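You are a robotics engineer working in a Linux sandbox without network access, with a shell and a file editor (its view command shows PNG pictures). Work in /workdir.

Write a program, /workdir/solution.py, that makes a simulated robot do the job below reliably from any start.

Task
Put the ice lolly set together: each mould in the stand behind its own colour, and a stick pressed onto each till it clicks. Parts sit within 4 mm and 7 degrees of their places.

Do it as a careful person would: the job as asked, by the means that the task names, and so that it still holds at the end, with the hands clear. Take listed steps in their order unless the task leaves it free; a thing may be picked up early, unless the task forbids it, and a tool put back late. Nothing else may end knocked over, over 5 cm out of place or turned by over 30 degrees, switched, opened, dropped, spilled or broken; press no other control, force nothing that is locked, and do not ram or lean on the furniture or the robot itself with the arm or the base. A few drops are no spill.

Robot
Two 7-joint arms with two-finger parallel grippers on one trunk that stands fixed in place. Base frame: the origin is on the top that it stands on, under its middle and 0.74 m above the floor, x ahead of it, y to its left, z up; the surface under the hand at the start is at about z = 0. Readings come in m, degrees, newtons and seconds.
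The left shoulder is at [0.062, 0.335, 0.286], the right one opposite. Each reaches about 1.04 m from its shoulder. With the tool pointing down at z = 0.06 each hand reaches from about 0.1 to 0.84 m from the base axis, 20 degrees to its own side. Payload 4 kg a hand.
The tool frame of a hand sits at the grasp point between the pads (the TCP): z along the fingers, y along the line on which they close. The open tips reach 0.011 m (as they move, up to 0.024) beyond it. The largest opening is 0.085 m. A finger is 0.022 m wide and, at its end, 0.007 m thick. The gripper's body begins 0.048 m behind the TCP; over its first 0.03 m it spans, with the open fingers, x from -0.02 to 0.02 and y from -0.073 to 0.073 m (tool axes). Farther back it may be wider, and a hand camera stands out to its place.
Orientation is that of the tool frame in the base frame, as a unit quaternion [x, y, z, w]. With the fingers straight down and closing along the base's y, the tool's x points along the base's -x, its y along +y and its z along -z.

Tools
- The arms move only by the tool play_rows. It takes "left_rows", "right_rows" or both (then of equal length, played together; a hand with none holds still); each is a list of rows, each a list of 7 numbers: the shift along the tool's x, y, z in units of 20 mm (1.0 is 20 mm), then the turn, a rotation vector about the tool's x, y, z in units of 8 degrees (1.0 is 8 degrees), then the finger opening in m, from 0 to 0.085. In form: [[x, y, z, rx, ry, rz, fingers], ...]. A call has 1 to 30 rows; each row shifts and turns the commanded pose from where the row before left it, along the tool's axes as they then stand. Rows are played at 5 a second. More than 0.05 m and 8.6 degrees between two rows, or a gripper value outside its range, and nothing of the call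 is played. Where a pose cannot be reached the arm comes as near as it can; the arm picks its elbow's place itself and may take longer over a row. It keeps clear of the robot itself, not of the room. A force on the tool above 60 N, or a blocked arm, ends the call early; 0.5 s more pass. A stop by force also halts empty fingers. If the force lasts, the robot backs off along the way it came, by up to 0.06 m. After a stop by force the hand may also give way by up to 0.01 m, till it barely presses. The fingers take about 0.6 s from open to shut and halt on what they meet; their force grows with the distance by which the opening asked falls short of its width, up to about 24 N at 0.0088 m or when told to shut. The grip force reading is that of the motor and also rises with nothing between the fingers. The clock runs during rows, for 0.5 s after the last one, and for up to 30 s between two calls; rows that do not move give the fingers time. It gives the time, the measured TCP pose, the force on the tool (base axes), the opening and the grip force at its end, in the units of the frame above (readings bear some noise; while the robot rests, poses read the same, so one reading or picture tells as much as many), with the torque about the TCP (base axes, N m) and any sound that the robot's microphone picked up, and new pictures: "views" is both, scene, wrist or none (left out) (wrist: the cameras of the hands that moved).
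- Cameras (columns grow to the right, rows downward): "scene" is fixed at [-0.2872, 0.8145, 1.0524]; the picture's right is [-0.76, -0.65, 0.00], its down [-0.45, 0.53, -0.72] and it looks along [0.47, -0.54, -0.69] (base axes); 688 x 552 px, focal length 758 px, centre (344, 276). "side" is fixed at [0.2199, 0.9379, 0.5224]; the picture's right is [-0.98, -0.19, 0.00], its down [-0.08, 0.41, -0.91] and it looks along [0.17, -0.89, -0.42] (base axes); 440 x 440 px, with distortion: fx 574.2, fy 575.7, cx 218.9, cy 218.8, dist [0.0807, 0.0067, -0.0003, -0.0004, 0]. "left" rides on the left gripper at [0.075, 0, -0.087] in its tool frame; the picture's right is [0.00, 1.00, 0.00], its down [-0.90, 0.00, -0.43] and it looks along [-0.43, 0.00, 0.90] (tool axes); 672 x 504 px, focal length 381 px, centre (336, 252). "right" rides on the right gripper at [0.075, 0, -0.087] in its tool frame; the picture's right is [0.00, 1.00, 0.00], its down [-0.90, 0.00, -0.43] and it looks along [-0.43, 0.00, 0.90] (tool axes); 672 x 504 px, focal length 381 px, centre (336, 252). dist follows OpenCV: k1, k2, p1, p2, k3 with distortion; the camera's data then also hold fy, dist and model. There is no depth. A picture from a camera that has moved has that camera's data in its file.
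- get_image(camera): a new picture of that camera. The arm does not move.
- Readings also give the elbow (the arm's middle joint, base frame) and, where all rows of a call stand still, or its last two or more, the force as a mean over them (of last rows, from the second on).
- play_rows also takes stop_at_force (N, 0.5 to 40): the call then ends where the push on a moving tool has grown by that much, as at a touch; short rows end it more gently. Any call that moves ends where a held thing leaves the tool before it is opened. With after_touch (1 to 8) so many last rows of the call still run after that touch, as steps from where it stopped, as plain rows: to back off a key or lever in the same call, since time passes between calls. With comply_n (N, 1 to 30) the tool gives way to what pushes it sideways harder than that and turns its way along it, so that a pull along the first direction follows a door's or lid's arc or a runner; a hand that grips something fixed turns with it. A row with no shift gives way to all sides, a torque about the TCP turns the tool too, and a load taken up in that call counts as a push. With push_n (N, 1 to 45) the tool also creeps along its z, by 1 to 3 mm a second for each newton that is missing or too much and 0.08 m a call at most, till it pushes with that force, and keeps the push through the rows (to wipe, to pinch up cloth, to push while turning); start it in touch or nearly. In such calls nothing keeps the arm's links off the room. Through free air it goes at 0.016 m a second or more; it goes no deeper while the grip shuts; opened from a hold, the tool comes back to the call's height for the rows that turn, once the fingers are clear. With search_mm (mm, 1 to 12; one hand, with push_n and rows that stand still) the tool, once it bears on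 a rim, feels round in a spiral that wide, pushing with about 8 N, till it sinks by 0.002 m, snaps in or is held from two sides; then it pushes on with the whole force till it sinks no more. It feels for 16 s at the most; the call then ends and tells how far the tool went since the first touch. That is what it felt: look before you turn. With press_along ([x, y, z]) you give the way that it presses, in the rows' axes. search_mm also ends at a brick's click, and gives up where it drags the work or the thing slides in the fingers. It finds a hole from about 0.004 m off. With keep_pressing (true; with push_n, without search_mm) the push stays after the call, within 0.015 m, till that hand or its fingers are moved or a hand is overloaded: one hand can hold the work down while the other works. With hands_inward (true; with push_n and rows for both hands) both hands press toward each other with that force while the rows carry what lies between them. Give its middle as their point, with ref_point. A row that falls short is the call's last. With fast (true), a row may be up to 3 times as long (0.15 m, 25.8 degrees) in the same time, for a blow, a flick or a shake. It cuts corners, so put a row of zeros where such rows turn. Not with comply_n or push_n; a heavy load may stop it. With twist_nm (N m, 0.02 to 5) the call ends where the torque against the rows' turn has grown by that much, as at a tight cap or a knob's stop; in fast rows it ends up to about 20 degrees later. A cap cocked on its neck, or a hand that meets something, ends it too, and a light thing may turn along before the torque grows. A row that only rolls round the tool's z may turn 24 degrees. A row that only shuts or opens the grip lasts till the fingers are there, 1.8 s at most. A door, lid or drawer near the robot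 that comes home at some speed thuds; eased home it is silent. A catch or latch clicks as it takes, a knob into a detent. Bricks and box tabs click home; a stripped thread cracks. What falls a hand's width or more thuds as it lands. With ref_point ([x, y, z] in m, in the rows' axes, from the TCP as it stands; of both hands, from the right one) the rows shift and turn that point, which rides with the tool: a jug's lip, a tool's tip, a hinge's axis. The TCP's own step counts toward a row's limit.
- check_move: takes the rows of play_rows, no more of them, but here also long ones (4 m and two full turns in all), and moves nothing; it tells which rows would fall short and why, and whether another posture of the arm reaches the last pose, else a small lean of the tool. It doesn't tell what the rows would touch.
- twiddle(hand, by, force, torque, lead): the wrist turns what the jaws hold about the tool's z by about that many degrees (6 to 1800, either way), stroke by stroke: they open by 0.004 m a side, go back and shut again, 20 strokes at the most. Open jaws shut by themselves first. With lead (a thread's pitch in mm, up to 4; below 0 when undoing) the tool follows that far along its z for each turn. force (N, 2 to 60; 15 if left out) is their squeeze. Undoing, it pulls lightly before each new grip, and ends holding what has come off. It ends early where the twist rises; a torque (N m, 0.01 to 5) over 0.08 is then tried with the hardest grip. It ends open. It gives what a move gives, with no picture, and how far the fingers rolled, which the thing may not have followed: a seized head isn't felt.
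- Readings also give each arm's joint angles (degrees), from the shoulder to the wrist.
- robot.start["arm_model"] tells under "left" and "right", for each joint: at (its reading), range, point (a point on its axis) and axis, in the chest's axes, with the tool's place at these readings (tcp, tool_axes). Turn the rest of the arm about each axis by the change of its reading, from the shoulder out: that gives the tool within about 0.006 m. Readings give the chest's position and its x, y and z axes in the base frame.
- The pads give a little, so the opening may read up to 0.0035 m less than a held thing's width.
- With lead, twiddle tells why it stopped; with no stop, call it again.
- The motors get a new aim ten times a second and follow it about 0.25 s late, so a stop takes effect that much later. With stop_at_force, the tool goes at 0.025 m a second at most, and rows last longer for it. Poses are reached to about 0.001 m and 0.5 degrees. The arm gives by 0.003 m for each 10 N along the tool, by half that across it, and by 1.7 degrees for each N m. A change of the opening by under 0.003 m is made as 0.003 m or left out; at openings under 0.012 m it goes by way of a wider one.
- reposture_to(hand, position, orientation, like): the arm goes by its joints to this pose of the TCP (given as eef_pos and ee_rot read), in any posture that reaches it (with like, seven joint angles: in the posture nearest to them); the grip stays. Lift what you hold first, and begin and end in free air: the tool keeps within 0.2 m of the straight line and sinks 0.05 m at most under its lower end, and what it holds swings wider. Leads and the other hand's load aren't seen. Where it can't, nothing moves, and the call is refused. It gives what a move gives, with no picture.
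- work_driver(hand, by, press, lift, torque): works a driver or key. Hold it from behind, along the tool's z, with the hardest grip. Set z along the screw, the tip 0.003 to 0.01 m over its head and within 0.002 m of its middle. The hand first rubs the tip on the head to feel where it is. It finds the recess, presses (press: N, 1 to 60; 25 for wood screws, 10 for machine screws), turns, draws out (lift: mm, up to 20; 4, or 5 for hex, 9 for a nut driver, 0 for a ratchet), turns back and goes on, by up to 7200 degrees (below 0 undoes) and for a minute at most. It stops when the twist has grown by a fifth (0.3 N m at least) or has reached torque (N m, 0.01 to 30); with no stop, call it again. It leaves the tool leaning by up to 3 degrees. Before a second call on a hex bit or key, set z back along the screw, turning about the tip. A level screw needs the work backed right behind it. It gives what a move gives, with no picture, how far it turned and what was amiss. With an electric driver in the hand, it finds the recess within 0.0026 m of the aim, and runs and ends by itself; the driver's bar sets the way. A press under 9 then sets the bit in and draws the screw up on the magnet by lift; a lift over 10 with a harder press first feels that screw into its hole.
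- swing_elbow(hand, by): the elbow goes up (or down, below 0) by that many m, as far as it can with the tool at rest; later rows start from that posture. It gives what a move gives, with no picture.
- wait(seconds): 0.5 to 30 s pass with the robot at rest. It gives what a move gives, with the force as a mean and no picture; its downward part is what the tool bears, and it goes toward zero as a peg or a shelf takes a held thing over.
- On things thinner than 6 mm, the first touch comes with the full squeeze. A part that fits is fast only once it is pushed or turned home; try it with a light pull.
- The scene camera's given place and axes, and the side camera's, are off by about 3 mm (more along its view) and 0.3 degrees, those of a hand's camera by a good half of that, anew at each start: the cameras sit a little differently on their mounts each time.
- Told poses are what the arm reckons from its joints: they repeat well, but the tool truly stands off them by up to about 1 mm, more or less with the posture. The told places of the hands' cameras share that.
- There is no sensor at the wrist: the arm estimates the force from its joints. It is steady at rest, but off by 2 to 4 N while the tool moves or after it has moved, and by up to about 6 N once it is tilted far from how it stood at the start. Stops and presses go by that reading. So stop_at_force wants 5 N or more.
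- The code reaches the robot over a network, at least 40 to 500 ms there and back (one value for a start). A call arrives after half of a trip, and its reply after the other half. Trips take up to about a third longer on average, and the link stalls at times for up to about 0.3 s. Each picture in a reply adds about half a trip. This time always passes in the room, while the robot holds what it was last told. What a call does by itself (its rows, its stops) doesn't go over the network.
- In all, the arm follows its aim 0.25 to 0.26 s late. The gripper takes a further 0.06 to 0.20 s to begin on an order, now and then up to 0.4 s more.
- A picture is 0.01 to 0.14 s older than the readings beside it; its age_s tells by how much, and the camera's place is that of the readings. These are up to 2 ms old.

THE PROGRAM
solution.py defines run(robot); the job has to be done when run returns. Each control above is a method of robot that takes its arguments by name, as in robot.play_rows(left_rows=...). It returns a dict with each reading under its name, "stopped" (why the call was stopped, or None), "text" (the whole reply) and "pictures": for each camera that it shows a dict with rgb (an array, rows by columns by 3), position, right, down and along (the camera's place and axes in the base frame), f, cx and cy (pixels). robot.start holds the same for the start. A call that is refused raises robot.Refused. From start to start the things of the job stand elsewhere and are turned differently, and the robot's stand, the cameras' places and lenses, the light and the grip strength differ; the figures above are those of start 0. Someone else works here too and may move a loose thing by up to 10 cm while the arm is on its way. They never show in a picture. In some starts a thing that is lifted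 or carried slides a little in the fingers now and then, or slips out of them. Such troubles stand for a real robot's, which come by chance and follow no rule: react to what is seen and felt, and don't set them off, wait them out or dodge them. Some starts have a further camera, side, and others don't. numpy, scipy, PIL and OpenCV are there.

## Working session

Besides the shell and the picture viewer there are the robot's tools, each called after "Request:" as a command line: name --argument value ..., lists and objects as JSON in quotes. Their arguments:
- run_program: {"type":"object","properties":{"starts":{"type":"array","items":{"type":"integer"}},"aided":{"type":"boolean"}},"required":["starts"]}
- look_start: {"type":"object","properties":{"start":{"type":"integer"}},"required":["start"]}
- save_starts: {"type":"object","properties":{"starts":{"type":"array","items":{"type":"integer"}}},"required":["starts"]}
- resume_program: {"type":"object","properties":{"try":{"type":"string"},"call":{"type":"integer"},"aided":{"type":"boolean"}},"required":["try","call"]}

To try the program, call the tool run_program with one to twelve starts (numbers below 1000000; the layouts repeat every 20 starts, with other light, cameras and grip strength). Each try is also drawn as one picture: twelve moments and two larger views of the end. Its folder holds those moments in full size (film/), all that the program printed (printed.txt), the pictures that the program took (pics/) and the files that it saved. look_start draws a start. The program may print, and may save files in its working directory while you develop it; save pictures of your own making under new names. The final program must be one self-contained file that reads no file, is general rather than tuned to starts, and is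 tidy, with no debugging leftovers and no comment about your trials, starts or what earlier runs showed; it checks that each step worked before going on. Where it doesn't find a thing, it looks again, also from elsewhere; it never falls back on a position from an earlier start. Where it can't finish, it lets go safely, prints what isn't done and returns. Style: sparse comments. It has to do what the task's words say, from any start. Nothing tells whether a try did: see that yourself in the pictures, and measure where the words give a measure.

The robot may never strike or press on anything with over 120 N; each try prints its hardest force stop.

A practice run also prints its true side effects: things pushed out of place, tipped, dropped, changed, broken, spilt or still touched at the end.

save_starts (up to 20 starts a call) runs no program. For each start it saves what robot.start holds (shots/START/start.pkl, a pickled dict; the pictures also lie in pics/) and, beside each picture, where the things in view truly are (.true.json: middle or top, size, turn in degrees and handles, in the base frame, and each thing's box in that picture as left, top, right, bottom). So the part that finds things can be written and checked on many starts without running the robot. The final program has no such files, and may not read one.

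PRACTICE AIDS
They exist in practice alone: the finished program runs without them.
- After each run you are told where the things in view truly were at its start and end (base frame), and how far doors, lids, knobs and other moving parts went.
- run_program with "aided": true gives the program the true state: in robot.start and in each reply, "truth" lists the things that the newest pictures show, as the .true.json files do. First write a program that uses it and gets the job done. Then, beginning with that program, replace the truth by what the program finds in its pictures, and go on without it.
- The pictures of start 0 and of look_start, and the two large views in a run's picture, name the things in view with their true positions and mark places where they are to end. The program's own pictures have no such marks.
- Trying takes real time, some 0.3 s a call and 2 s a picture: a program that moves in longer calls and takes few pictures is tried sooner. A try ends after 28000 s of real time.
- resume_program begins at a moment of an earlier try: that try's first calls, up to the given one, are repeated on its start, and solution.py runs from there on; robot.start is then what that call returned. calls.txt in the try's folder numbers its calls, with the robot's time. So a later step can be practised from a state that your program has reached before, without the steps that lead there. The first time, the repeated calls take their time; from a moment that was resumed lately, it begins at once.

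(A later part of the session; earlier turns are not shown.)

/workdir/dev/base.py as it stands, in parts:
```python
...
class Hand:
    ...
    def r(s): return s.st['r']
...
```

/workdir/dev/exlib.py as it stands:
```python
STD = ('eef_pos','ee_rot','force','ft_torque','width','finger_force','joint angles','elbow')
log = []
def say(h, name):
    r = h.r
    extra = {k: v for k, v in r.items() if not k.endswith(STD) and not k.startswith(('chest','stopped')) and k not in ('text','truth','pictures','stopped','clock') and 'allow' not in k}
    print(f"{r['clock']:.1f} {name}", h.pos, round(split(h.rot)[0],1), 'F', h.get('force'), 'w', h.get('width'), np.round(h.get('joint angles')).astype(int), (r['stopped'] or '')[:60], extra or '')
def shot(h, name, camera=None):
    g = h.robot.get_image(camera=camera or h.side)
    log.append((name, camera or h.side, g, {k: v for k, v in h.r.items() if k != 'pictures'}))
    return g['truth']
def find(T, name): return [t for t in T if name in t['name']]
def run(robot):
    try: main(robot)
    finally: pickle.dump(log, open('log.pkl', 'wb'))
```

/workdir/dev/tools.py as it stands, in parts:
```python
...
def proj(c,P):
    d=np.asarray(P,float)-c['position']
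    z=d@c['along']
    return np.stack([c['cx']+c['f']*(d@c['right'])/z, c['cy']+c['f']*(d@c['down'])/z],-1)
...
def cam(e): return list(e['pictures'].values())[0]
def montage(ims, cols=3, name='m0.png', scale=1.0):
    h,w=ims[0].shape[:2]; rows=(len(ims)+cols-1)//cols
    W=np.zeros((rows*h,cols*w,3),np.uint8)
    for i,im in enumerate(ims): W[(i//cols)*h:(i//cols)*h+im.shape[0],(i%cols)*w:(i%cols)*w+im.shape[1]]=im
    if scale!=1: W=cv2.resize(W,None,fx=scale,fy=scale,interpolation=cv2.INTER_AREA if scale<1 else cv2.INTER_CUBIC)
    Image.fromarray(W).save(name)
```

Request:
run_program --starts '[0,1,2,3,5,6]' --aided true

```text
start 0: the program ran to its end; ended at 190 s after 123 calls; force stops 0; side effects: none; picture: runs/005_start0/film.png
truly, at the start (base frame, m): lolly stand middle [0.332, 0.122, 0.031], turned 53.0 degrees; red lolly mould middle [0.395, 0.41, 0.052], turned -90.0 degrees; yellow lolly mould middle [0.271, 0.31, 0.052], turned -19.0 degrees; green lolly mould middle [0.26, 0.393, 0.052], turned 168.0 degrees; purple lolly mould middle [0.4, 0.31, 0.052], turned -90.0 degrees; lolly stick middle [0.27, -0.16, 0.063], turned 0.0 degrees; lolly stick middle [0.317, -0.16, 0.063], turned 0.0 degrees; lolly stick middle [0.363, -0.16, 0.063], turned 0.0 degrees; lolly stick middle [0.41, -0.16, 0.063], turned 0.0 degrees; lolly set leaflet middle [0.601, 0.285, 0.133], turned -91.0 degrees; stick rest middle [0.34, -0.16, 0.039], turned -90.0 degrees; teal prep board middle [0.34, 0.1, 0.004], turned -90.0 degrees
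truly, at the end (base frame, m): lolly stand middle [0.333, 0.123, 0.031], turned 53.0 degrees; red lolly mould middle [0.284, 0.058, 0.057], turned -127.0 degrees; yellow lolly mould middle [0.317, 0.101, 0.057], turned -127.0 degrees; green lolly mould middle [0.349, 0.145, 0.057], turned 53.0 degrees; purple lolly mould middle [0.382, 0.187, 0.057], turned -127.0 degrees; lolly stick middle [0.382, 0.187, 0.092], turned 53.0 degrees; lolly stick middle [0.349, 0.145, 0.092], turned 53.0 degrees; lolly stick middle [0.317, 0.101, 0.092], turned 53.0 degrees; lolly stick middle [0.284, 0.058, 0.092], turned 53.0 degrees; teal prep board middle [0.34, 0.1, 0.004], turned -90.0 degrees; lolly set leaflet middle [0.601, 0.285, 0.133], turned -91.0 degrees; stick rest middle [0.341, -0.16, 0.039], turned -90.0 degrees
30.6 in lean 0 [0.2831 0.0561 0.0979] -216.8 F [1.7, -0.7, 1.0] w 0.0272 [ 48  25  -4 121   2  34 -16] stopped in row 13 (left hand): the force on the tool changed 
51.2 in lean -20 [0.3158 0.1005 0.098 ] -217.3 F [1.4, 0.6, -0.9] w 0.0275 [ 41  35   0 104  -1  60  -3] stopped in row 14 (left hand): the force on the tool changed 
72.3 in lean -15 [0.3485 0.1439 0.0975] -216.8 F [0.4, 1.3, -1.2] w 0.0272 [ 35  32   3 109  -1  54   5] stopped in row 13 (left hand): the force on the tool changed 
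89.9 in lean 0 [0.3815 0.1867 0.0979] -216.8 F [0.8, 1.3, 1.7] w 0.0272 [ 26  25   3 121  -2  34  15] stopped in row 13 (left hand): the force on the tool changed 
113.5 touch lean 0 [0.2829 0.0575 0.1355] -36.8 F [1.1, -0.5, 1.6] w 0.012 [ 51  31 -12 100   8  50  75] stopped in row 8 (right hand): the force on the tool changed 
116.9 search [0.2839 0.059  0.1306] -37.3 F [0.4, 0.4, 2.5] w 0.012 [ 51  32 -13 100   8  50  75] stopped in row 5 (right hand): it sank and bears again, or i {'the right tool went since the first touch': [0.0003, 0.0006, -0.0043], 'heard': 'snap'}
135.5 touch lean 0 [0.315  0.1004 0.137 ] -36.9 F [1.6, -1.0, 1.6] w 0.012 [ 51  36 -13  90   9  55  76] stopped in row 8 (right hand): the force on the tool changed 
138.9 search [0.3171 0.1014 0.1303] -37.0 F [1.3, -0.5, 1.2] w 0.012 [ 51  37 -13  89   9  55  76] stopped in row 5 (right hand): it sank and bears again, or i {'the right tool went since the first touch': [0.0009, 0.0006, -0.0052], 'heard': 'snap'}
157.5 touch lean 0 [0.3483 0.1441 0.1348] -37.3 F [0.9, 0.1, -0.6] w 0.012 [ 52  43 -13  77  10  61  77] stopped in row 8 (right hand): the force on the tool changed 
160.9 search [0.3486 0.1453 0.1307] -36.8 F [1.1, -0.6, 1.0] w 0.012 [ 51  44 -13  77  10  61  77] stopped in row 5 (right hand): it sank and bears again, or i {'the right tool went since the first touch': [-0.0001, 0.0007, -0.0035], 'heard': 'snap'}
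182.5 touch lean 0 [0.3816 0.187  0.1342] -37.3 F [1.1, 0.0, 0.8] w 0.012 [ 52  50 -14  62  12  69  78] stopped in row 9 (right hand): the force on the tool changed 
187.1 search [0.3824 0.1892 0.1306] -37.4 F [0.9, -0.9, 1.1] w 0.012 [ 52  51 -14  61  12  70  77] stopped in row 5 (right hand): it sank and bears again, or i {'the right tool went since the first touch': [0.0001, 0.0013, -0.0034], 'heard': 'snap'}

start 1: the program ran to its end; ended at 181 s after 108 calls; force stops 0; side effects: none; picture: runs/005_start1/film.png
truly, at the start (base frame, m): lolly stand middle [0.317, 0.025, 0.031], turned -82.0 degrees; red lolly mould middle [0.386, 0.301, 0.052], turned 161.0 degrees; yellow lolly mould middle [0.26, 0.205, 0.052], turned -90.0 degrees; green lolly mould middle [0.255, 0.305, 0.052], turned -90.0 degrees; purple lolly mould middle [0.375, 0.215, 0.052], turned -90.0 degrees; lolly stick middle [0.244, -0.255, 0.063], turned 0.0 degrees; lolly stick middle [0.291, -0.255, 0.063], turned 0.0 degrees; lolly stick middle [0.338, -0.255, 0.063], turned 0.0 degrees; lolly stick middle [0.384, -0.255, 0.063], turned 0.0 degrees; lolly set leaflet middle [0.593, 0.208, 0.133], turned -90.0 degrees; stick rest middle [0.314, -0.255, 0.039], turned -90.0 degrees; teal prep board middle [0.315, 0.005, 0.004], turned -90.0 degrees
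truly, at the end (base frame, m): lolly stand middle [0.318, 0.025, 0.031], turned -82.0 degrees; red lolly mould middle [0.307, 0.106, 0.057], turned 98.0 degrees; yellow lolly mould middle [0.313, 0.052, 0.057], turned -82.0 degrees; green lolly mould middle [0.334, 0.177, 0.028], turned -87.0 degrees; purple lolly mould middle [0.33, -0.055, 0.057], turned -82.0 degrees; lolly stick middle [0.245, -0.255, 0.063], turned 0.0 degrees; lolly stick middle [0.33, -0.055, 0.092], turned -82.0 degrees; lolly stick middle [0.313, 0.052, 0.092], turned -82.0 degrees; lolly stick middle [0.307, 0.106, 0.092], turned -82.0 degrees; teal prep board middle [0.315, 0.005, 0.004], turned -90.0 degrees; stick rest middle [0.315, -0.255, 0.039], turned -90.0 degrees; lolly set leaflet middle [0.593, 0.208, 0.133], turned -90.0 degrees
EVENT SLIP red carry (array([ 0.,  0., 41.]), 0) (array([ 0.,  1., 36.]), 0)
27.1 carry [0.3057 0.1065 0.2043] -172.0 F [1.3, 0.0, 0.4] w 0.0272 [ 26  12 -19 115   4  54 -55]  
EVENT SLIP red mouth (array([ 0.,  0., 41.]), 0) (array([ 0.,  1., 36.]), 0)
30.0 mouth [0.3058 0.1055 0.1511] -171.9 F [1.3, -0.1, 1.3] w 0.0272 [ 28  17 -18 120   7  44 -58]  
33.9 in lean 0 [0.3063 0.1055 0.0936] -172.0 F [-1.0, -0.8, 0.4] w 0.0272 [ 30  25 -16 125  13  32 -63] stopped in row 14 (left hand): the force on the tool changed 
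53.3 in lean -5 [0.3126 0.0522 0.0983] -172.0 F [-0.2, -2.1, 3.0] w 0.0272 [ 32  30 -17 113   6  41 -60] stopped in row 13 (left hand): the force on the tool changed 
EVENT SLIP green carry (array([ 8.,  1., 40.]), 0) (array([ 74., -70., 167.]), 88)
67.7 carry [0.2971 0.1025 0.2049] -174.9 F [-0.9, -0.5, 0.2] w 0.0 [ 23  17 -18 109  -2  62 -44] stopped in row 6 (left hand): the held thing left the tool;  {'heard': 'thud'}
EVENT LOST [([0.334, 0.177, 0.028], -87.0, 88)]
91.3 in lean 0 [ 0.3287 -0.0563  0.0979] -172.2 F [-0.1, -1.0, 3.0] w 0.0272 [ 46  37 -14  98  11  46 -73] stopped in row 13 (left hand): the force on the tool changed 
117.9 touch lean 0 [0.3059 0.1063 0.1373] -172.0 F [0.8, -0.4, 1.7] w 0.0119 [ 62  35   2  90  -2  54 -51] stopped in row 8 (right hand): the force on the tool changed 
125.7 search [0.3064 0.1052 0.1306] -172.2 F [0.3, 0.5, 1.9] w 0.0119 [ 62  36   2  91  -2  53 -51] stopped in row 5 (right hand): it sank and bears again, or i {'the right tool went since the first touch': [0.0003, -0.0013, -0.0062], 'heard': 'snap'}
147.9 touch lean 0 [0.3143 0.0522 0.1362] -171.9 F [0.2, 0.8, 0.7] w 0.0119 [ 66  31  14  99 -10  51 -39] stopped in row 8 (right hand): the force on the tool changed 
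151.6 search [0.3145 0.0529 0.1305] -172.0 F [-0.1, 1.5, 1.7] w 0.0119 [ 66  32  14  99 -10  51 -40] stopped in row 5 (right hand): it sank and bears again, or i {'the right tool went since the first touch': [-0.0002, 0.0003, -0.004], 'heard': 'snap'}
173.8 touch lean 0 [ 0.3291 -0.0558  0.1354] -172.0 F [0.5, 1.6, 1.5] w 0.0119 [ 59  24  19 113 -11  45 -26] stopped in row 8 (right hand): the force on the tool changed 
178.2 search [ 0.3303 -0.0537  0.131 ] -171.7 F [-0.2, 1.1, 2.0] w 0.0119 [ 59  25  18 112 -11  45 -26] stopped in row 5 (right hand): it sank and bears again, or i {'the right tool went since the first touch': [0.0009, 0.0016, -0.0036], 'heard': 'snap'}

start 2: the program ran to its end; ended at 186 s after 108 calls; force stops 0; side effects: none; picture: runs/005_start2/film.png
truly, at the start (base frame, m): lolly stand middle [0.305, 0.083, 0.031], turned 17.0 degrees; red lolly mould middle [0.345, 0.36, 0.052], turned -90.0 degrees; yellow lolly mould middle [0.253, 0.243, 0.052], turned -24.0 degrees; green lolly mould middle [0.23, 0.35, 0.052], turned -90.0 degrees; purple lolly mould middle [0.35, 0.26, 0.052], turned -90.0 degrees; lolly stick middle [0.22, -0.21, 0.063], turned 0.0 degrees; lolly stick middle [0.267, -0.21, 0.063], turned 0.0 degrees; lolly stick middle [0.313, -0.21, 0.063], turned 0.0 degrees; lolly stick middle [0.36, -0.21, 0.063], turned 0.0 degrees; lolly set leaflet middle [0.538, 0.25, 0.133], turned -90.0 degrees; teal prep board middle [0.29, 0.05, 0.004], turned -90.0 degrees; stick rest middle [0.29, -0.21, 0.039], turned -90.0 degrees
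truly, at the end (base frame, m): lolly stand middle [0.305, 0.082, 0.031], turned 18.0 degrees; red lolly mould middle [0.228, 0.058, 0.057], turned -162.0 degrees; yellow lolly mould middle [0.28, 0.074, 0.057], turned 18.0 degrees; green lolly mould middle [0.331, 0.091, 0.057], turned -162.0 degrees; purple lolly mould middle [0.296, 0.27, 0.028], turned -124.0 degrees; lolly stick middle [0.22, -0.21, 0.063], turned 0.0 degrees; lolly stick middle [0.331, 0.091, 0.092], turned 18.0 degrees; lolly stick middle [0.28, 0.074, 0.092], turned 18.0 degrees; lolly stick middle [0.228, 0.058, 0.092], turned 18.0 degrees; teal prep board middle [0.29, 0.05, 0.004], turned -90.0 degrees; lolly set leaflet middle [0.538, 0.25, 0.133], turned -90.0 degrees; stick rest middle [0.29, -0.21, 0.039], turned -90.0 degrees
7] -253.1 F [-2.2, 1.4, 0.0] w 0.0271 [-12   0 -42 138 -48  27  84]  
EVENT SLIP yellow mouth (array([-20.,   0.,  36.]), 0) (array([-18.,   1.,  33.]), 1)
53.7 mouth [0.2791 0.0751 0.1514] -252.8 F [-2.4, 2.5, -0.1] w 0.0271 [-14  16 -54 144 -63   5  98]  
56.2 in lean 30 [0.2813 0.0699 0.1342] -252.9 F [0.0, 1.8, -1.8] w 0.0271 [-19  29 -68 144 -73 -12 108] stopped in row 5 (left hand): the force on the tool changed  
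80.0 in lean -15 [0.3307 0.0901 0.0982] -251.6 F [1.1, 1.1, 2.1] w 0.0271 [ 14  45 -51 106  40  66 -13] stopped in row 13 (left hand): the force on the tool changed 
EVENT SLIP purple carry (array([ 0.,  0., 41.]), 0) (array([-92., -30., 177.]), 88)
94.0 carry [0.3625 0.1996 0.205 ] -208.7 F [-0.5, 0.2, 0.4] w 0.0 [-21  18 -55 114  18  56 -14] stopped in row 5 (left hand): the held thing left the tool;  
EVENT LOST [([0.296, 0.27, 0.028], -124.0, 88)]
125.0 touch lean 0 [0.2275 0.0574 0.1363] -72.0 F [-1.2, 0.6, 0.3] w 0.012 [ 55  28 -16 105  10  48  32] stopped in row 8 (right hand): the force on the tool changed 
128.1 search [0.229  0.0591 0.1308] -72.0 F [-0.5, 1.0, 2.1] w 0.012 [ 55  29 -16 105  11  48  32] stopped in row 5 (right hand): it sank and bears again, or i {'the right tool went since the first touch': [0.0009, 0.0012, -0.0028], 'heard': 'snap'}
EVENT SLIP lolly stick carry (array([ 0.,  0., 39.]), 0) (array([ 1., -1., 46.]), 1)
144.5 carry [0.2788 0.0738 0.2429] -72.0 F [0.1, 1.2, 1.3] w 0.012 [ 50  25 -17  88   8  69  40]  
EVENT SLIP lolly stick near (array([ 0.,  0., 39.]), 0) (array([ 0., -0., 46.]), 0)
148.4 near [0.2792 0.0732 0.1516] -72.0 F [-0.1, 1.0, 1.0] w 0.012 [ 51  31 -16  97  10  53  37]  
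150.2 touch lean 0 [0.2797 0.0736 0.1428] -72.0 F [-0.5, 2.0, 0.5] w 0.012 [ 51  32 -16  98  11  52  37] stopped in row 5 (right hand): the force on the tool changed 
154.9 search [0.2809 0.0752 0.138 ] -72.0 F [-2.1, -0.3, 3.6] w 0.012 [ 51  33 -16  97  11  52  37] stopped in row 5 (right hand): it sank and bears again, or i {'the right tool went since the first touch': [0.0011, 0.0016, -0.0037], 'heard': 'snap'}
178.6 touch lean -5 [0.3315 0.0897 0.134 ] -71.7 F [-0.4, 0.4, -0.8] w 0.012 [ 50  39 -15  86  15  61  38] stopped in row 9 (right hand): the force on the tool changed 
182.3 search [0.3324 0.0919 0.1313] -71.7 F [-1.9, 0.2, 0.9] w 0.012 [ 50  40 -15  85  15  62  38] stopped in row 5 (right hand): it sank and bears again, or i {'the right tool went since the first touch': [0.001, 0.0017, -0.0028], 'heard': 'snap'}

start 3: the program ran to its end; ended at 200 s after 122 calls; force stops 0; side effects: none; picture: runs/005_start3/film.png
truly, at the start (base frame, m): lolly stand middle [0.348, 0.036, 0.031], turned 108.0 degrees; red lolly mould middle [0.391, 0.31, 0.052], turned -91.0 degrees; yellow lolly mould middle [0.299, 0.234, 0.052], turned -173.0 degrees; green lolly mould middle [0.276, 0.301, 0.052], turned -91.0 degrees; purple lolly mould middle [0.395, 0.21, 0.052], turned -91.0 degrees; lolly stick middle [0.261, -0.259, 0.063], turned -1.0 degrees; lolly stick middle [0.307, -0.259, 0.063], turned -1.0 degrees; lolly stick middle [0.354, -0.26, 0.063], turned -1.0 degrees; lolly stick middle [0.401, -0.26, 0.063], turned -1.0 degrees; stick rest middle [0.331, -0.26, 0.039], turned -91.0 degrees; lolly set leaflet middle [0.595, 0.205, 0.133], turned -91.0 degrees; teal prep board middle [0.333, 0.0, 0.004], turned -91.0 degrees
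truly, at the end (base frame, m): lolly stand middle [0.348, 0.036, 0.031], turned 108.0 degrees; red lolly mould middle [0.373, -0.041, 0.057], turned -72.0 degrees; yellow lolly mould middle [0.357, 0.011, 0.057], turned -72.0 degrees; green lolly mould middle [0.339, 0.063, 0.057], turned -72.0 degrees; purple lolly mould middle [0.323, 0.114, 0.057], turned -72.0 degrees; lolly stick middle [0.323, 0.114, 0.092], turned -72.0 degrees; lolly stick middle [0.339, 0.063, 0.092], turned -72.0 degrees; lolly stick middle [0.287, -0.064, 0.036], turned -138.0 degrees; lolly stick middle [0.373, -0.041, 0.092], turned -72.0 degrees; teal prep board middle [0.333, 0.0, 0.004], turned -91.0 degrees; lolly set leaflet middle [0.595, 0.205, 0.133], turned -91.0 degrees; stick rest middle [0.329, -0.259, 0.039], turned -91.0 degrees
] stopped in row 13 (left hand): the force on the tool changed 
EVENT SLIP lolly stick carry (array([-0.,  0., 39.]), 0) (array([-2., -1., 43.]), 0)
117.0 carry [ 0.373  -0.0413  0.2434] -161.9 F [-0.7, 1.0, -1.2] w 0.0121 [ 31  20 -15  94   6  66 -30]  
EVENT SLIP lolly stick near (array([-0.,  0., 39.]), 0) (array([-2., -1., 43.]), 0)
120.7 near [ 0.3729 -0.0415  0.1514] -161.8 F [0.4, 0.3, 0.7] w 0.0121 [ 32  27 -14 104   8  50 -32]  
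122.9 touch lean 0 [ 0.3741 -0.0412  0.1388] -161.9 F [0.9, 0.6, -0.6] w 0.0121 [ 33  28 -14 105   9  48 -33] stopped in row 8 (right hand): the force on the tool changed 
125.8 search [ 0.3758 -0.0405  0.1352] -162.3 F [1.3, -0.8, 3.7] w 0.0121 [ 33  29 -13 104   9  48 -33] stopped in row 5 (right hand): it sank and bears again, or i {'the right tool went since the first touch': [0.0012, 0.0008, -0.0021], 'heard': 'snap'}
EVENT SLIP lolly stick carry (array([ 1., -1., 39.]), 0) (array([ 23.,  -3., 152.]), 0)
140.9 carry [ 0.3552 -0.0566  0.2438] -144.1 F [0.3, -0.8, -0.8] w 0.0 [38 17 -6 99  2 64 -9] stopped in row 7 (right hand): the held thing left the tool; {'heard': 'thud'}
EVENT LOST [([0.26, -0.259, 0.063], -1.0, 0), ([0.307, -0.259, 0.063], -1.0, 0), ([0.287, -0.064, 0.036], -138.0, 113), ([0.373, -0.041, 0.092], -72.0, 0)]
EVENT SLIP lolly stick carry (array([-1., -1., 39.]), 0) (array([-3., -1., 39.]), 0)
160.8 carry [0.3409 0.062  0.2447] -161.9 F [0.3, -2.1, 0.2] w 0.0121 [ 61  26  11  84  -5  70 -32]  
EVENT SLIP lolly stick near (array([-1., -1., 39.]), 0) (array([-3., -1., 46.]), 1)
164.5 near [0.34  0.062 0.152] -162.4 F [0.5, 0.4, -0.6] w 0.0121 [ 62  32  11  93  -7  56 -30]  
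166.3 touch lean 0 [0.3408 0.0622 0.1441] -162.4 F [2.2, -0.4, 2.0] w 0.0121 [ 61  33  11  93  -7  54 -30] stopped in row 5 (right hand): the force on the tool changed 
169.8 search [0.3428 0.0633 0.1381] -162.4 F [1.4, -0.2, 2.7] w 0.0121 [ 61  34  11  93  -7  54 -30] stopped in row 5 (right hand): it sank and bears again, or i {'the right tool went since the first touch': [0.0016, 0.0008, -0.0048], 'heard': 'snap'}
191.3 touch lean -15 [0.323  0.1136 0.1359] -162.0 F [1.1, -0.1, 2.0] w 0.0121 [ 59  46   9  72 -15  76 -28] stopped in row 8 (right hand): the force on the tool changed 
196.7 search [0.3238 0.1143 0.1309] -162.0 F [-1.7, -0.3, 2.3] w 0.0121 [ 59  46   9  72 -15  76 -28] stopped in row 5 (right hand): it sank and bears again, or i {'the right tool went since the first touch': [0.0012, 0.0004, -0.0039], 'heard': 'snap'}

start 5: the program ran to its end; ended at 222 s after 123 calls; force stops 0; side effects: none; picture: runs/005_start5/film.png
truly, at the start (base frame, m): lolly stand middle [0.282, 0.147, 0.031], turned 2.0 degrees; red lolly mould middle [0.345, 0.41, 0.052], turned -90.0 degrees; yellow lolly mould middle [0.244, 0.334, 0.052], turned -123.0 degrees; green lolly mould middle [0.23, 0.4, 0.052], turned -90.0 degrees; purple lolly mould middle [0.35, 0.31, 0.052], turned -90.0 degrees; lolly stick middle [0.22, -0.16, 0.063], turned 0.0 degrees; lolly stick middle [0.267, -0.16, 0.063], turned 0.0 degrees; lolly stick middle [0.313, -0.16, 0.063], turned 0.0 degrees; lolly stick middle [0.36, -0.16, 0.063], turned 0.0 degrees; lolly set leaflet middle [0.554, 0.278, 0.133], turned -91.0 degrees; stick rest middle [0.29, -0.16, 0.039], turned -90.0 degrees; teal prep board middle [0.29, 0.1, 0.004], turned -90.0 degrees
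truly, at the end (base frame, m): lolly stand middle [0.281, 0.147, 0.031], turned 2.0 degrees; red lolly mould middle [0.2, 0.144, 0.057], turned -178.0 degrees; yellow lolly mould middle [0.254, 0.146, 0.057], turned -178.0 degrees; green lolly mould middle [0.309, 0.149, 0.057], turned -178.0 degrees; purple lolly mould middle [0.363, 0.151, 0.057], turned -178.0 degrees; lolly stick middle [0.363, 0.151, 0.092], turned 2.0 degrees; lolly stick middle [0.309, 0.149, 0.092], turned 2.0 degrees; lolly stick middle [0.254, 0.146, 0.092], turned 2.0 degrees; lolly stick middle [0.2, 0.144, 0.092], turned 2.0 degrees; teal prep board middle [0.29, 0.1, 0.004], turned -90.0 degrees; lolly set leaflet middle [0.554, 0.278, 0.133], turned -91.0 degrees; stick rest middle [0.289, -0.16, 0.039], turned -90.0 degrees
36.3 in lean 0 [0.2005 0.144  0.0987] -268.1 F [1.0, -0.1, 2.5] w 0.0272 [ 64  14  15 142  -9  25  46] stopped in row 13 (left hand): the force on the tool changed 
58.5 in lean -15 [0.2544 0.1461 0.0986] -268.4 F [1.1, -0.7, 2.7] w 0.0276 [ 65  24  16 126   4  42  36] stopped in row 13 (left hand): the force on the tool changed 
82.1 in lean -15 [0.3075 0.1477 0.0983] -268.0 F [0.1, -0.4, 3.1] w 0.0272 [ 61  28  20 120   2  44  44] stopped in row 13 (left hand): the force on the tool changed 
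106.2 in lean 0 [0.3618 0.1504 0.0984] -267.9 F [1.4, 0.6, 3.1] w 0.0272 [ 46  25  20 122 -14  35  72] stopped in row 13 (left hand): the force on the tool changed 
134.2 touch lean 0 [0.1998 0.1436 0.1347] -88.1 F [0.5, 0.0, 0.6] w 0.012 [ 67  36 -11  91   8  54  12] stopped in row 8 (right hand): the force on the tool changed 
137.6 search [0.1999 0.1455 0.131 ] -87.9 F [0.4, -1.0, 2.1] w 0.012 [ 67  36 -11  90   8  55  12] stopped in row 5 (right hand): it sank and bears again, or i {'the right tool went since the first touch': [0.0001, 0.0011, -0.0031], 'heard': 'snap'}
160.4 touch lean 0 [0.2544 0.1459 0.1359] -88.4 F [1.2, 1.1, 0.5] w 0.012 [ 62  38 -10  87   7  56  18] stopped in row 8 (right hand): the force on the tool changed 
164.2 search [0.2548 0.1481 0.1316] -87.9 F [0.1, 1.9, 3.4] w 0.012 [ 62  39 -10  86   7  57  18] stopped in row 5 (right hand): it sank and bears again, or i {'the right tool went since the first touch': [0.0006, 0.0014, -0.0034], 'heard': 'snap'}
187.0 touch lean 0 [0.3088 0.1481 0.1366] -87.7 F [-0.2, 2.7, 0.7] w 0.012 [ 57  40 -10  81   7  59  24] stopped in row 8 (right hand): the force on the tool changed 
190.5 search [0.3096 0.1493 0.1313] -87.9 F [0.8, 0.8, 3.9] w 0.012 [ 57  41 -10  80   8  59  24] stopped in row 5 (right hand): it sank and bears again, or i {'the right tool went since the first touch': [0.0007, 0.0009, -0.0046], 'heard': 'snap'}
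215.1 touch lean -5 [0.3627 0.1499 0.1346] -87.9 F [-0.6, -0.4, -1.2] w 0.012 [55 47 -9 68 10 70 27] stopped in row 9 (right hand): the force on the tool changed 
218.6 search [0.3627 0.1514 0.1312] -88.3 F [-1.8, 0.7, 3.0] w 0.012 [55 48 -9 68 10 70 26] stopped in row 5 (right hand): it sank and bears again, or i {'the right tool went since the first touch': [-0.0001, 0.0015, -0.0028], 'heard': 'snap'}

start 6: the program ran to its end; ended at 238 s after 123 calls; force stops 0; side effects: none; picture: runs/005_start6/film.png
truly, at the start (base frame, m): lolly stand middle [0.314, 0.044, 0.031], turned -5.0 degrees; red lolly mould middle [0.362, 0.312, 0.052], turned -88.0 degrees; yellow lolly mould middle [0.256, 0.198, 0.052], turned -88.0 degrees; green lolly mould middle [0.247, 0.298, 0.052], turned -88.0 degrees; purple lolly mould middle [0.356, 0.209, 0.052], turned -111.0 degrees; lolly stick middle [0.259, -0.262, 0.063], turned 2.0 degrees; lolly stick middle [0.305, -0.26, 0.063], turned 2.0 degrees; lolly stick middle [0.352, -0.259, 0.063], turned 2.0 degrees; lolly stick middle [0.399, -0.257, 0.063], turned 2.0 degrees; lolly set leaflet middle [0.595, 0.123, 0.133], turned -88.0 degrees; stick rest middle [0.329, -0.259, 0.039], turned -88.0 degrees; teal prep board middle [0.319, 0.0, 0.004], turned -88.0 degrees
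truly, at the end (base frame, m): lolly stand middle [0.314, 0.045, 0.031], turned -5.0 degrees; red lolly mould middle [0.233, 0.052, 0.057], turned 175.0 degrees; yellow lolly mould middle [0.288, 0.047, 0.057], turned 175.0 degrees; green lolly mould middle [0.342, 0.043, 0.057], turned 175.0 degrees; purple lolly mould middle [0.395, 0.038, 0.057], turned 175.0 degrees; lolly stick middle [0.395, 0.038, 0.092], turned -5.0 degrees; lolly stick middle [0.342, 0.043, 0.092], turned -5.0 degrees; lolly stick middle [0.288, 0.047, 0.092], turned -5.0 degrees; lolly stick middle [0.233, 0.052, 0.092], turned -5.0 degrees; teal prep board middle [0.319, 0.0, 0.004], turned -88.0 degrees; lolly set leaflet middle [0.595, 0.123, 0.133], turned -88.0 degrees; stick rest middle [0.329, -0.259, 0.039], turned -88.0 degrees
0 in lean 0 [0.2328 0.0506 0.0976] 85.1 F [0.0, -0.2, 1.8] w 0.0272 [ 26  30 -44 124  34  38   2] stopped in row 13 (left hand): the force on the tool changed 
63.7 in lean -5 [0.2863 0.0464 0.0979] 84.8 F [-2.1, -1.0, 0.2] w 0.0272 [ 22  36 -46 115  38  50   4] stopped in row 13 (left hand): the force on the tool changed 
89.6 in lean -15 [0.3412 0.0413 0.0976] 85.3 F [-1.6, 0.4, 0.8] w 0.0272 [ 25  45 -46 100  42  68   6] stopped in row 13 (left hand): the force on the tool changed 
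114.3 in lean 0 [0.3948 0.0373 0.0985] 84.9 F [-1.0, 0.8, 1.5] w 0.0276 [ 11  43 -48 103  40  53  18] stopped in row 13 (left hand): the force on the tool changed 
143.8 touch lean 0 [0.2327 0.0516 0.135 ] -94.9 F [1.0, -0.5, 0.7] w 0.012 [ 45  30 -29 106  18  48   2] stopped in row 9 (right hand): the force on the tool changed 
147.0 search [0.2336 0.053  0.131 ] -94.9 F [-0.2, -0.8, 3.0] w 0.012 [ 46  31 -28 105  19  49   2] stopped in row 5 (right hand): it sank and bears again, or i {'the right tool went since the first touch': [0.0007, 0.0008, -0.003], 'heard': 'snap'}
172.4 touch lean 0 [0.2874 0.0468 0.1351] -95.1 F [1.2, 1.4, -0.8] w 0.012 [ 41  32 -26 102  18  50  10] stopped in row 8 (right hand): the force on the tool changed 
176.6 search [0.2879 0.047  0.1306] -94.9 F [0.8, -0.4, 0.7] w 0.012 [ 42  33 -26 102  18  50  10] stopped in row 5 (right hand): it sank and bears again, or i {'the right tool went since the first touch': [0.0, 0.0003, -0.0033], 'heard': 'snap'}
EVENT SLIP lolly stick near (array([-1.,  1., 39.]), 0) (array([-1., -1., 39.]), 0)
199.0 near [0.3407 0.0417 0.1516] -95.3 F [0.4, 0.3, -0.7] w 0.012 [ 37  33 -25  96  16  55  17]  
201.5 touch lean 0 [0.3415 0.0418 0.1365] -95.2 F [0.5, 0.1, 1.3] w 0.012 [ 37  34 -24  97  17  52  17] stopped in row 8 (right hand): the force on the tool changed 
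205.4 search [0.3427 0.0441 0.1308] -95.1 F [-0.9, 0.0, 2.6] w 0.012 [ 37  35 -24  96  17  53  17] stopped in row 5 (right hand): it sank and bears again, or i {'the right tool went since the first touch': [0.0012, 0.0013, -0.004], 'heard': 'snap'}
229.5 touch lean -15 [0.3952 0.0371 0.1359] -94.7 F [2.3, 0.7, 1.3] w 0.012 [ 40  46 -23  76  24  76  18] stopped in row 8 (right hand): the force on the tool changed 
234.3 search [0.3961 0.0385 0.1315] -94.5 F [1.5, 0.2, 3.1] w 0.012 [ 40  47 -23  75  24  76  18] stopped in row 5 (right hand): it sank and bears again, or i {'the right tool went since the first touch': [0.0003, 0.0009, -0.0034], 'heard': 'snap'}
```

```bash
cd /workdir
cat >> dev/tools.py <<'E'
from scipy.spatial.transform import Rotation as Rot
def rect3(c,o,a,b,w,h,res,grid=0.01):
    us=(np.arange(int(w/res))-int(w/res)/2)*res; vs=(np.arange(int(h/res))-int(h/res)/2)*res
    U,V=np.meshgrid(us,vs)
    uv=proj(c,np.asarray(o)+U[...,None]*a+V[...,None]*b).astype(np.float32)-0.5
    im=cv2.remap(c['rgb'],uv[...,0],uv[...,1],cv2.INTER_CUBIC)
    for k in range(-30,31):
        j=int(round(len(us)/2+k*grid/res)); i=int(round(len(vs)/2+k*grid/res))
        col=np.array([255,0,0] if k==0 else [0,0,255])
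        if 0<=j<len(us): im[::3,j]=col
        if 0<=i<len(vs): im[i,::3]=col
    return im
E
python3 -c "
from dev.tools import *
L=pickle.load(open('runs/004_start4/log.pkl','rb'))
E={}
for e in L: E.setdefault(e[0],e)
ims=[]
for n,side,ax in (('side0','right',1),('side90','right',0),('mside0','left',1),('mside90','left',0)):
    e=E[n]; r=e[3]; M=Rot.from_quat(r[side+'_ee_rot']).as_matrix(); p=np.array(r[side+'_eef_pos'])
    ims.append(rect3(cam(e[2]),p+M[:,2]*0.05,M[:,ax],M[:,2],0.07,0.11,0.00015))
montage(ims,4)
"
```

```text
(no output)
```

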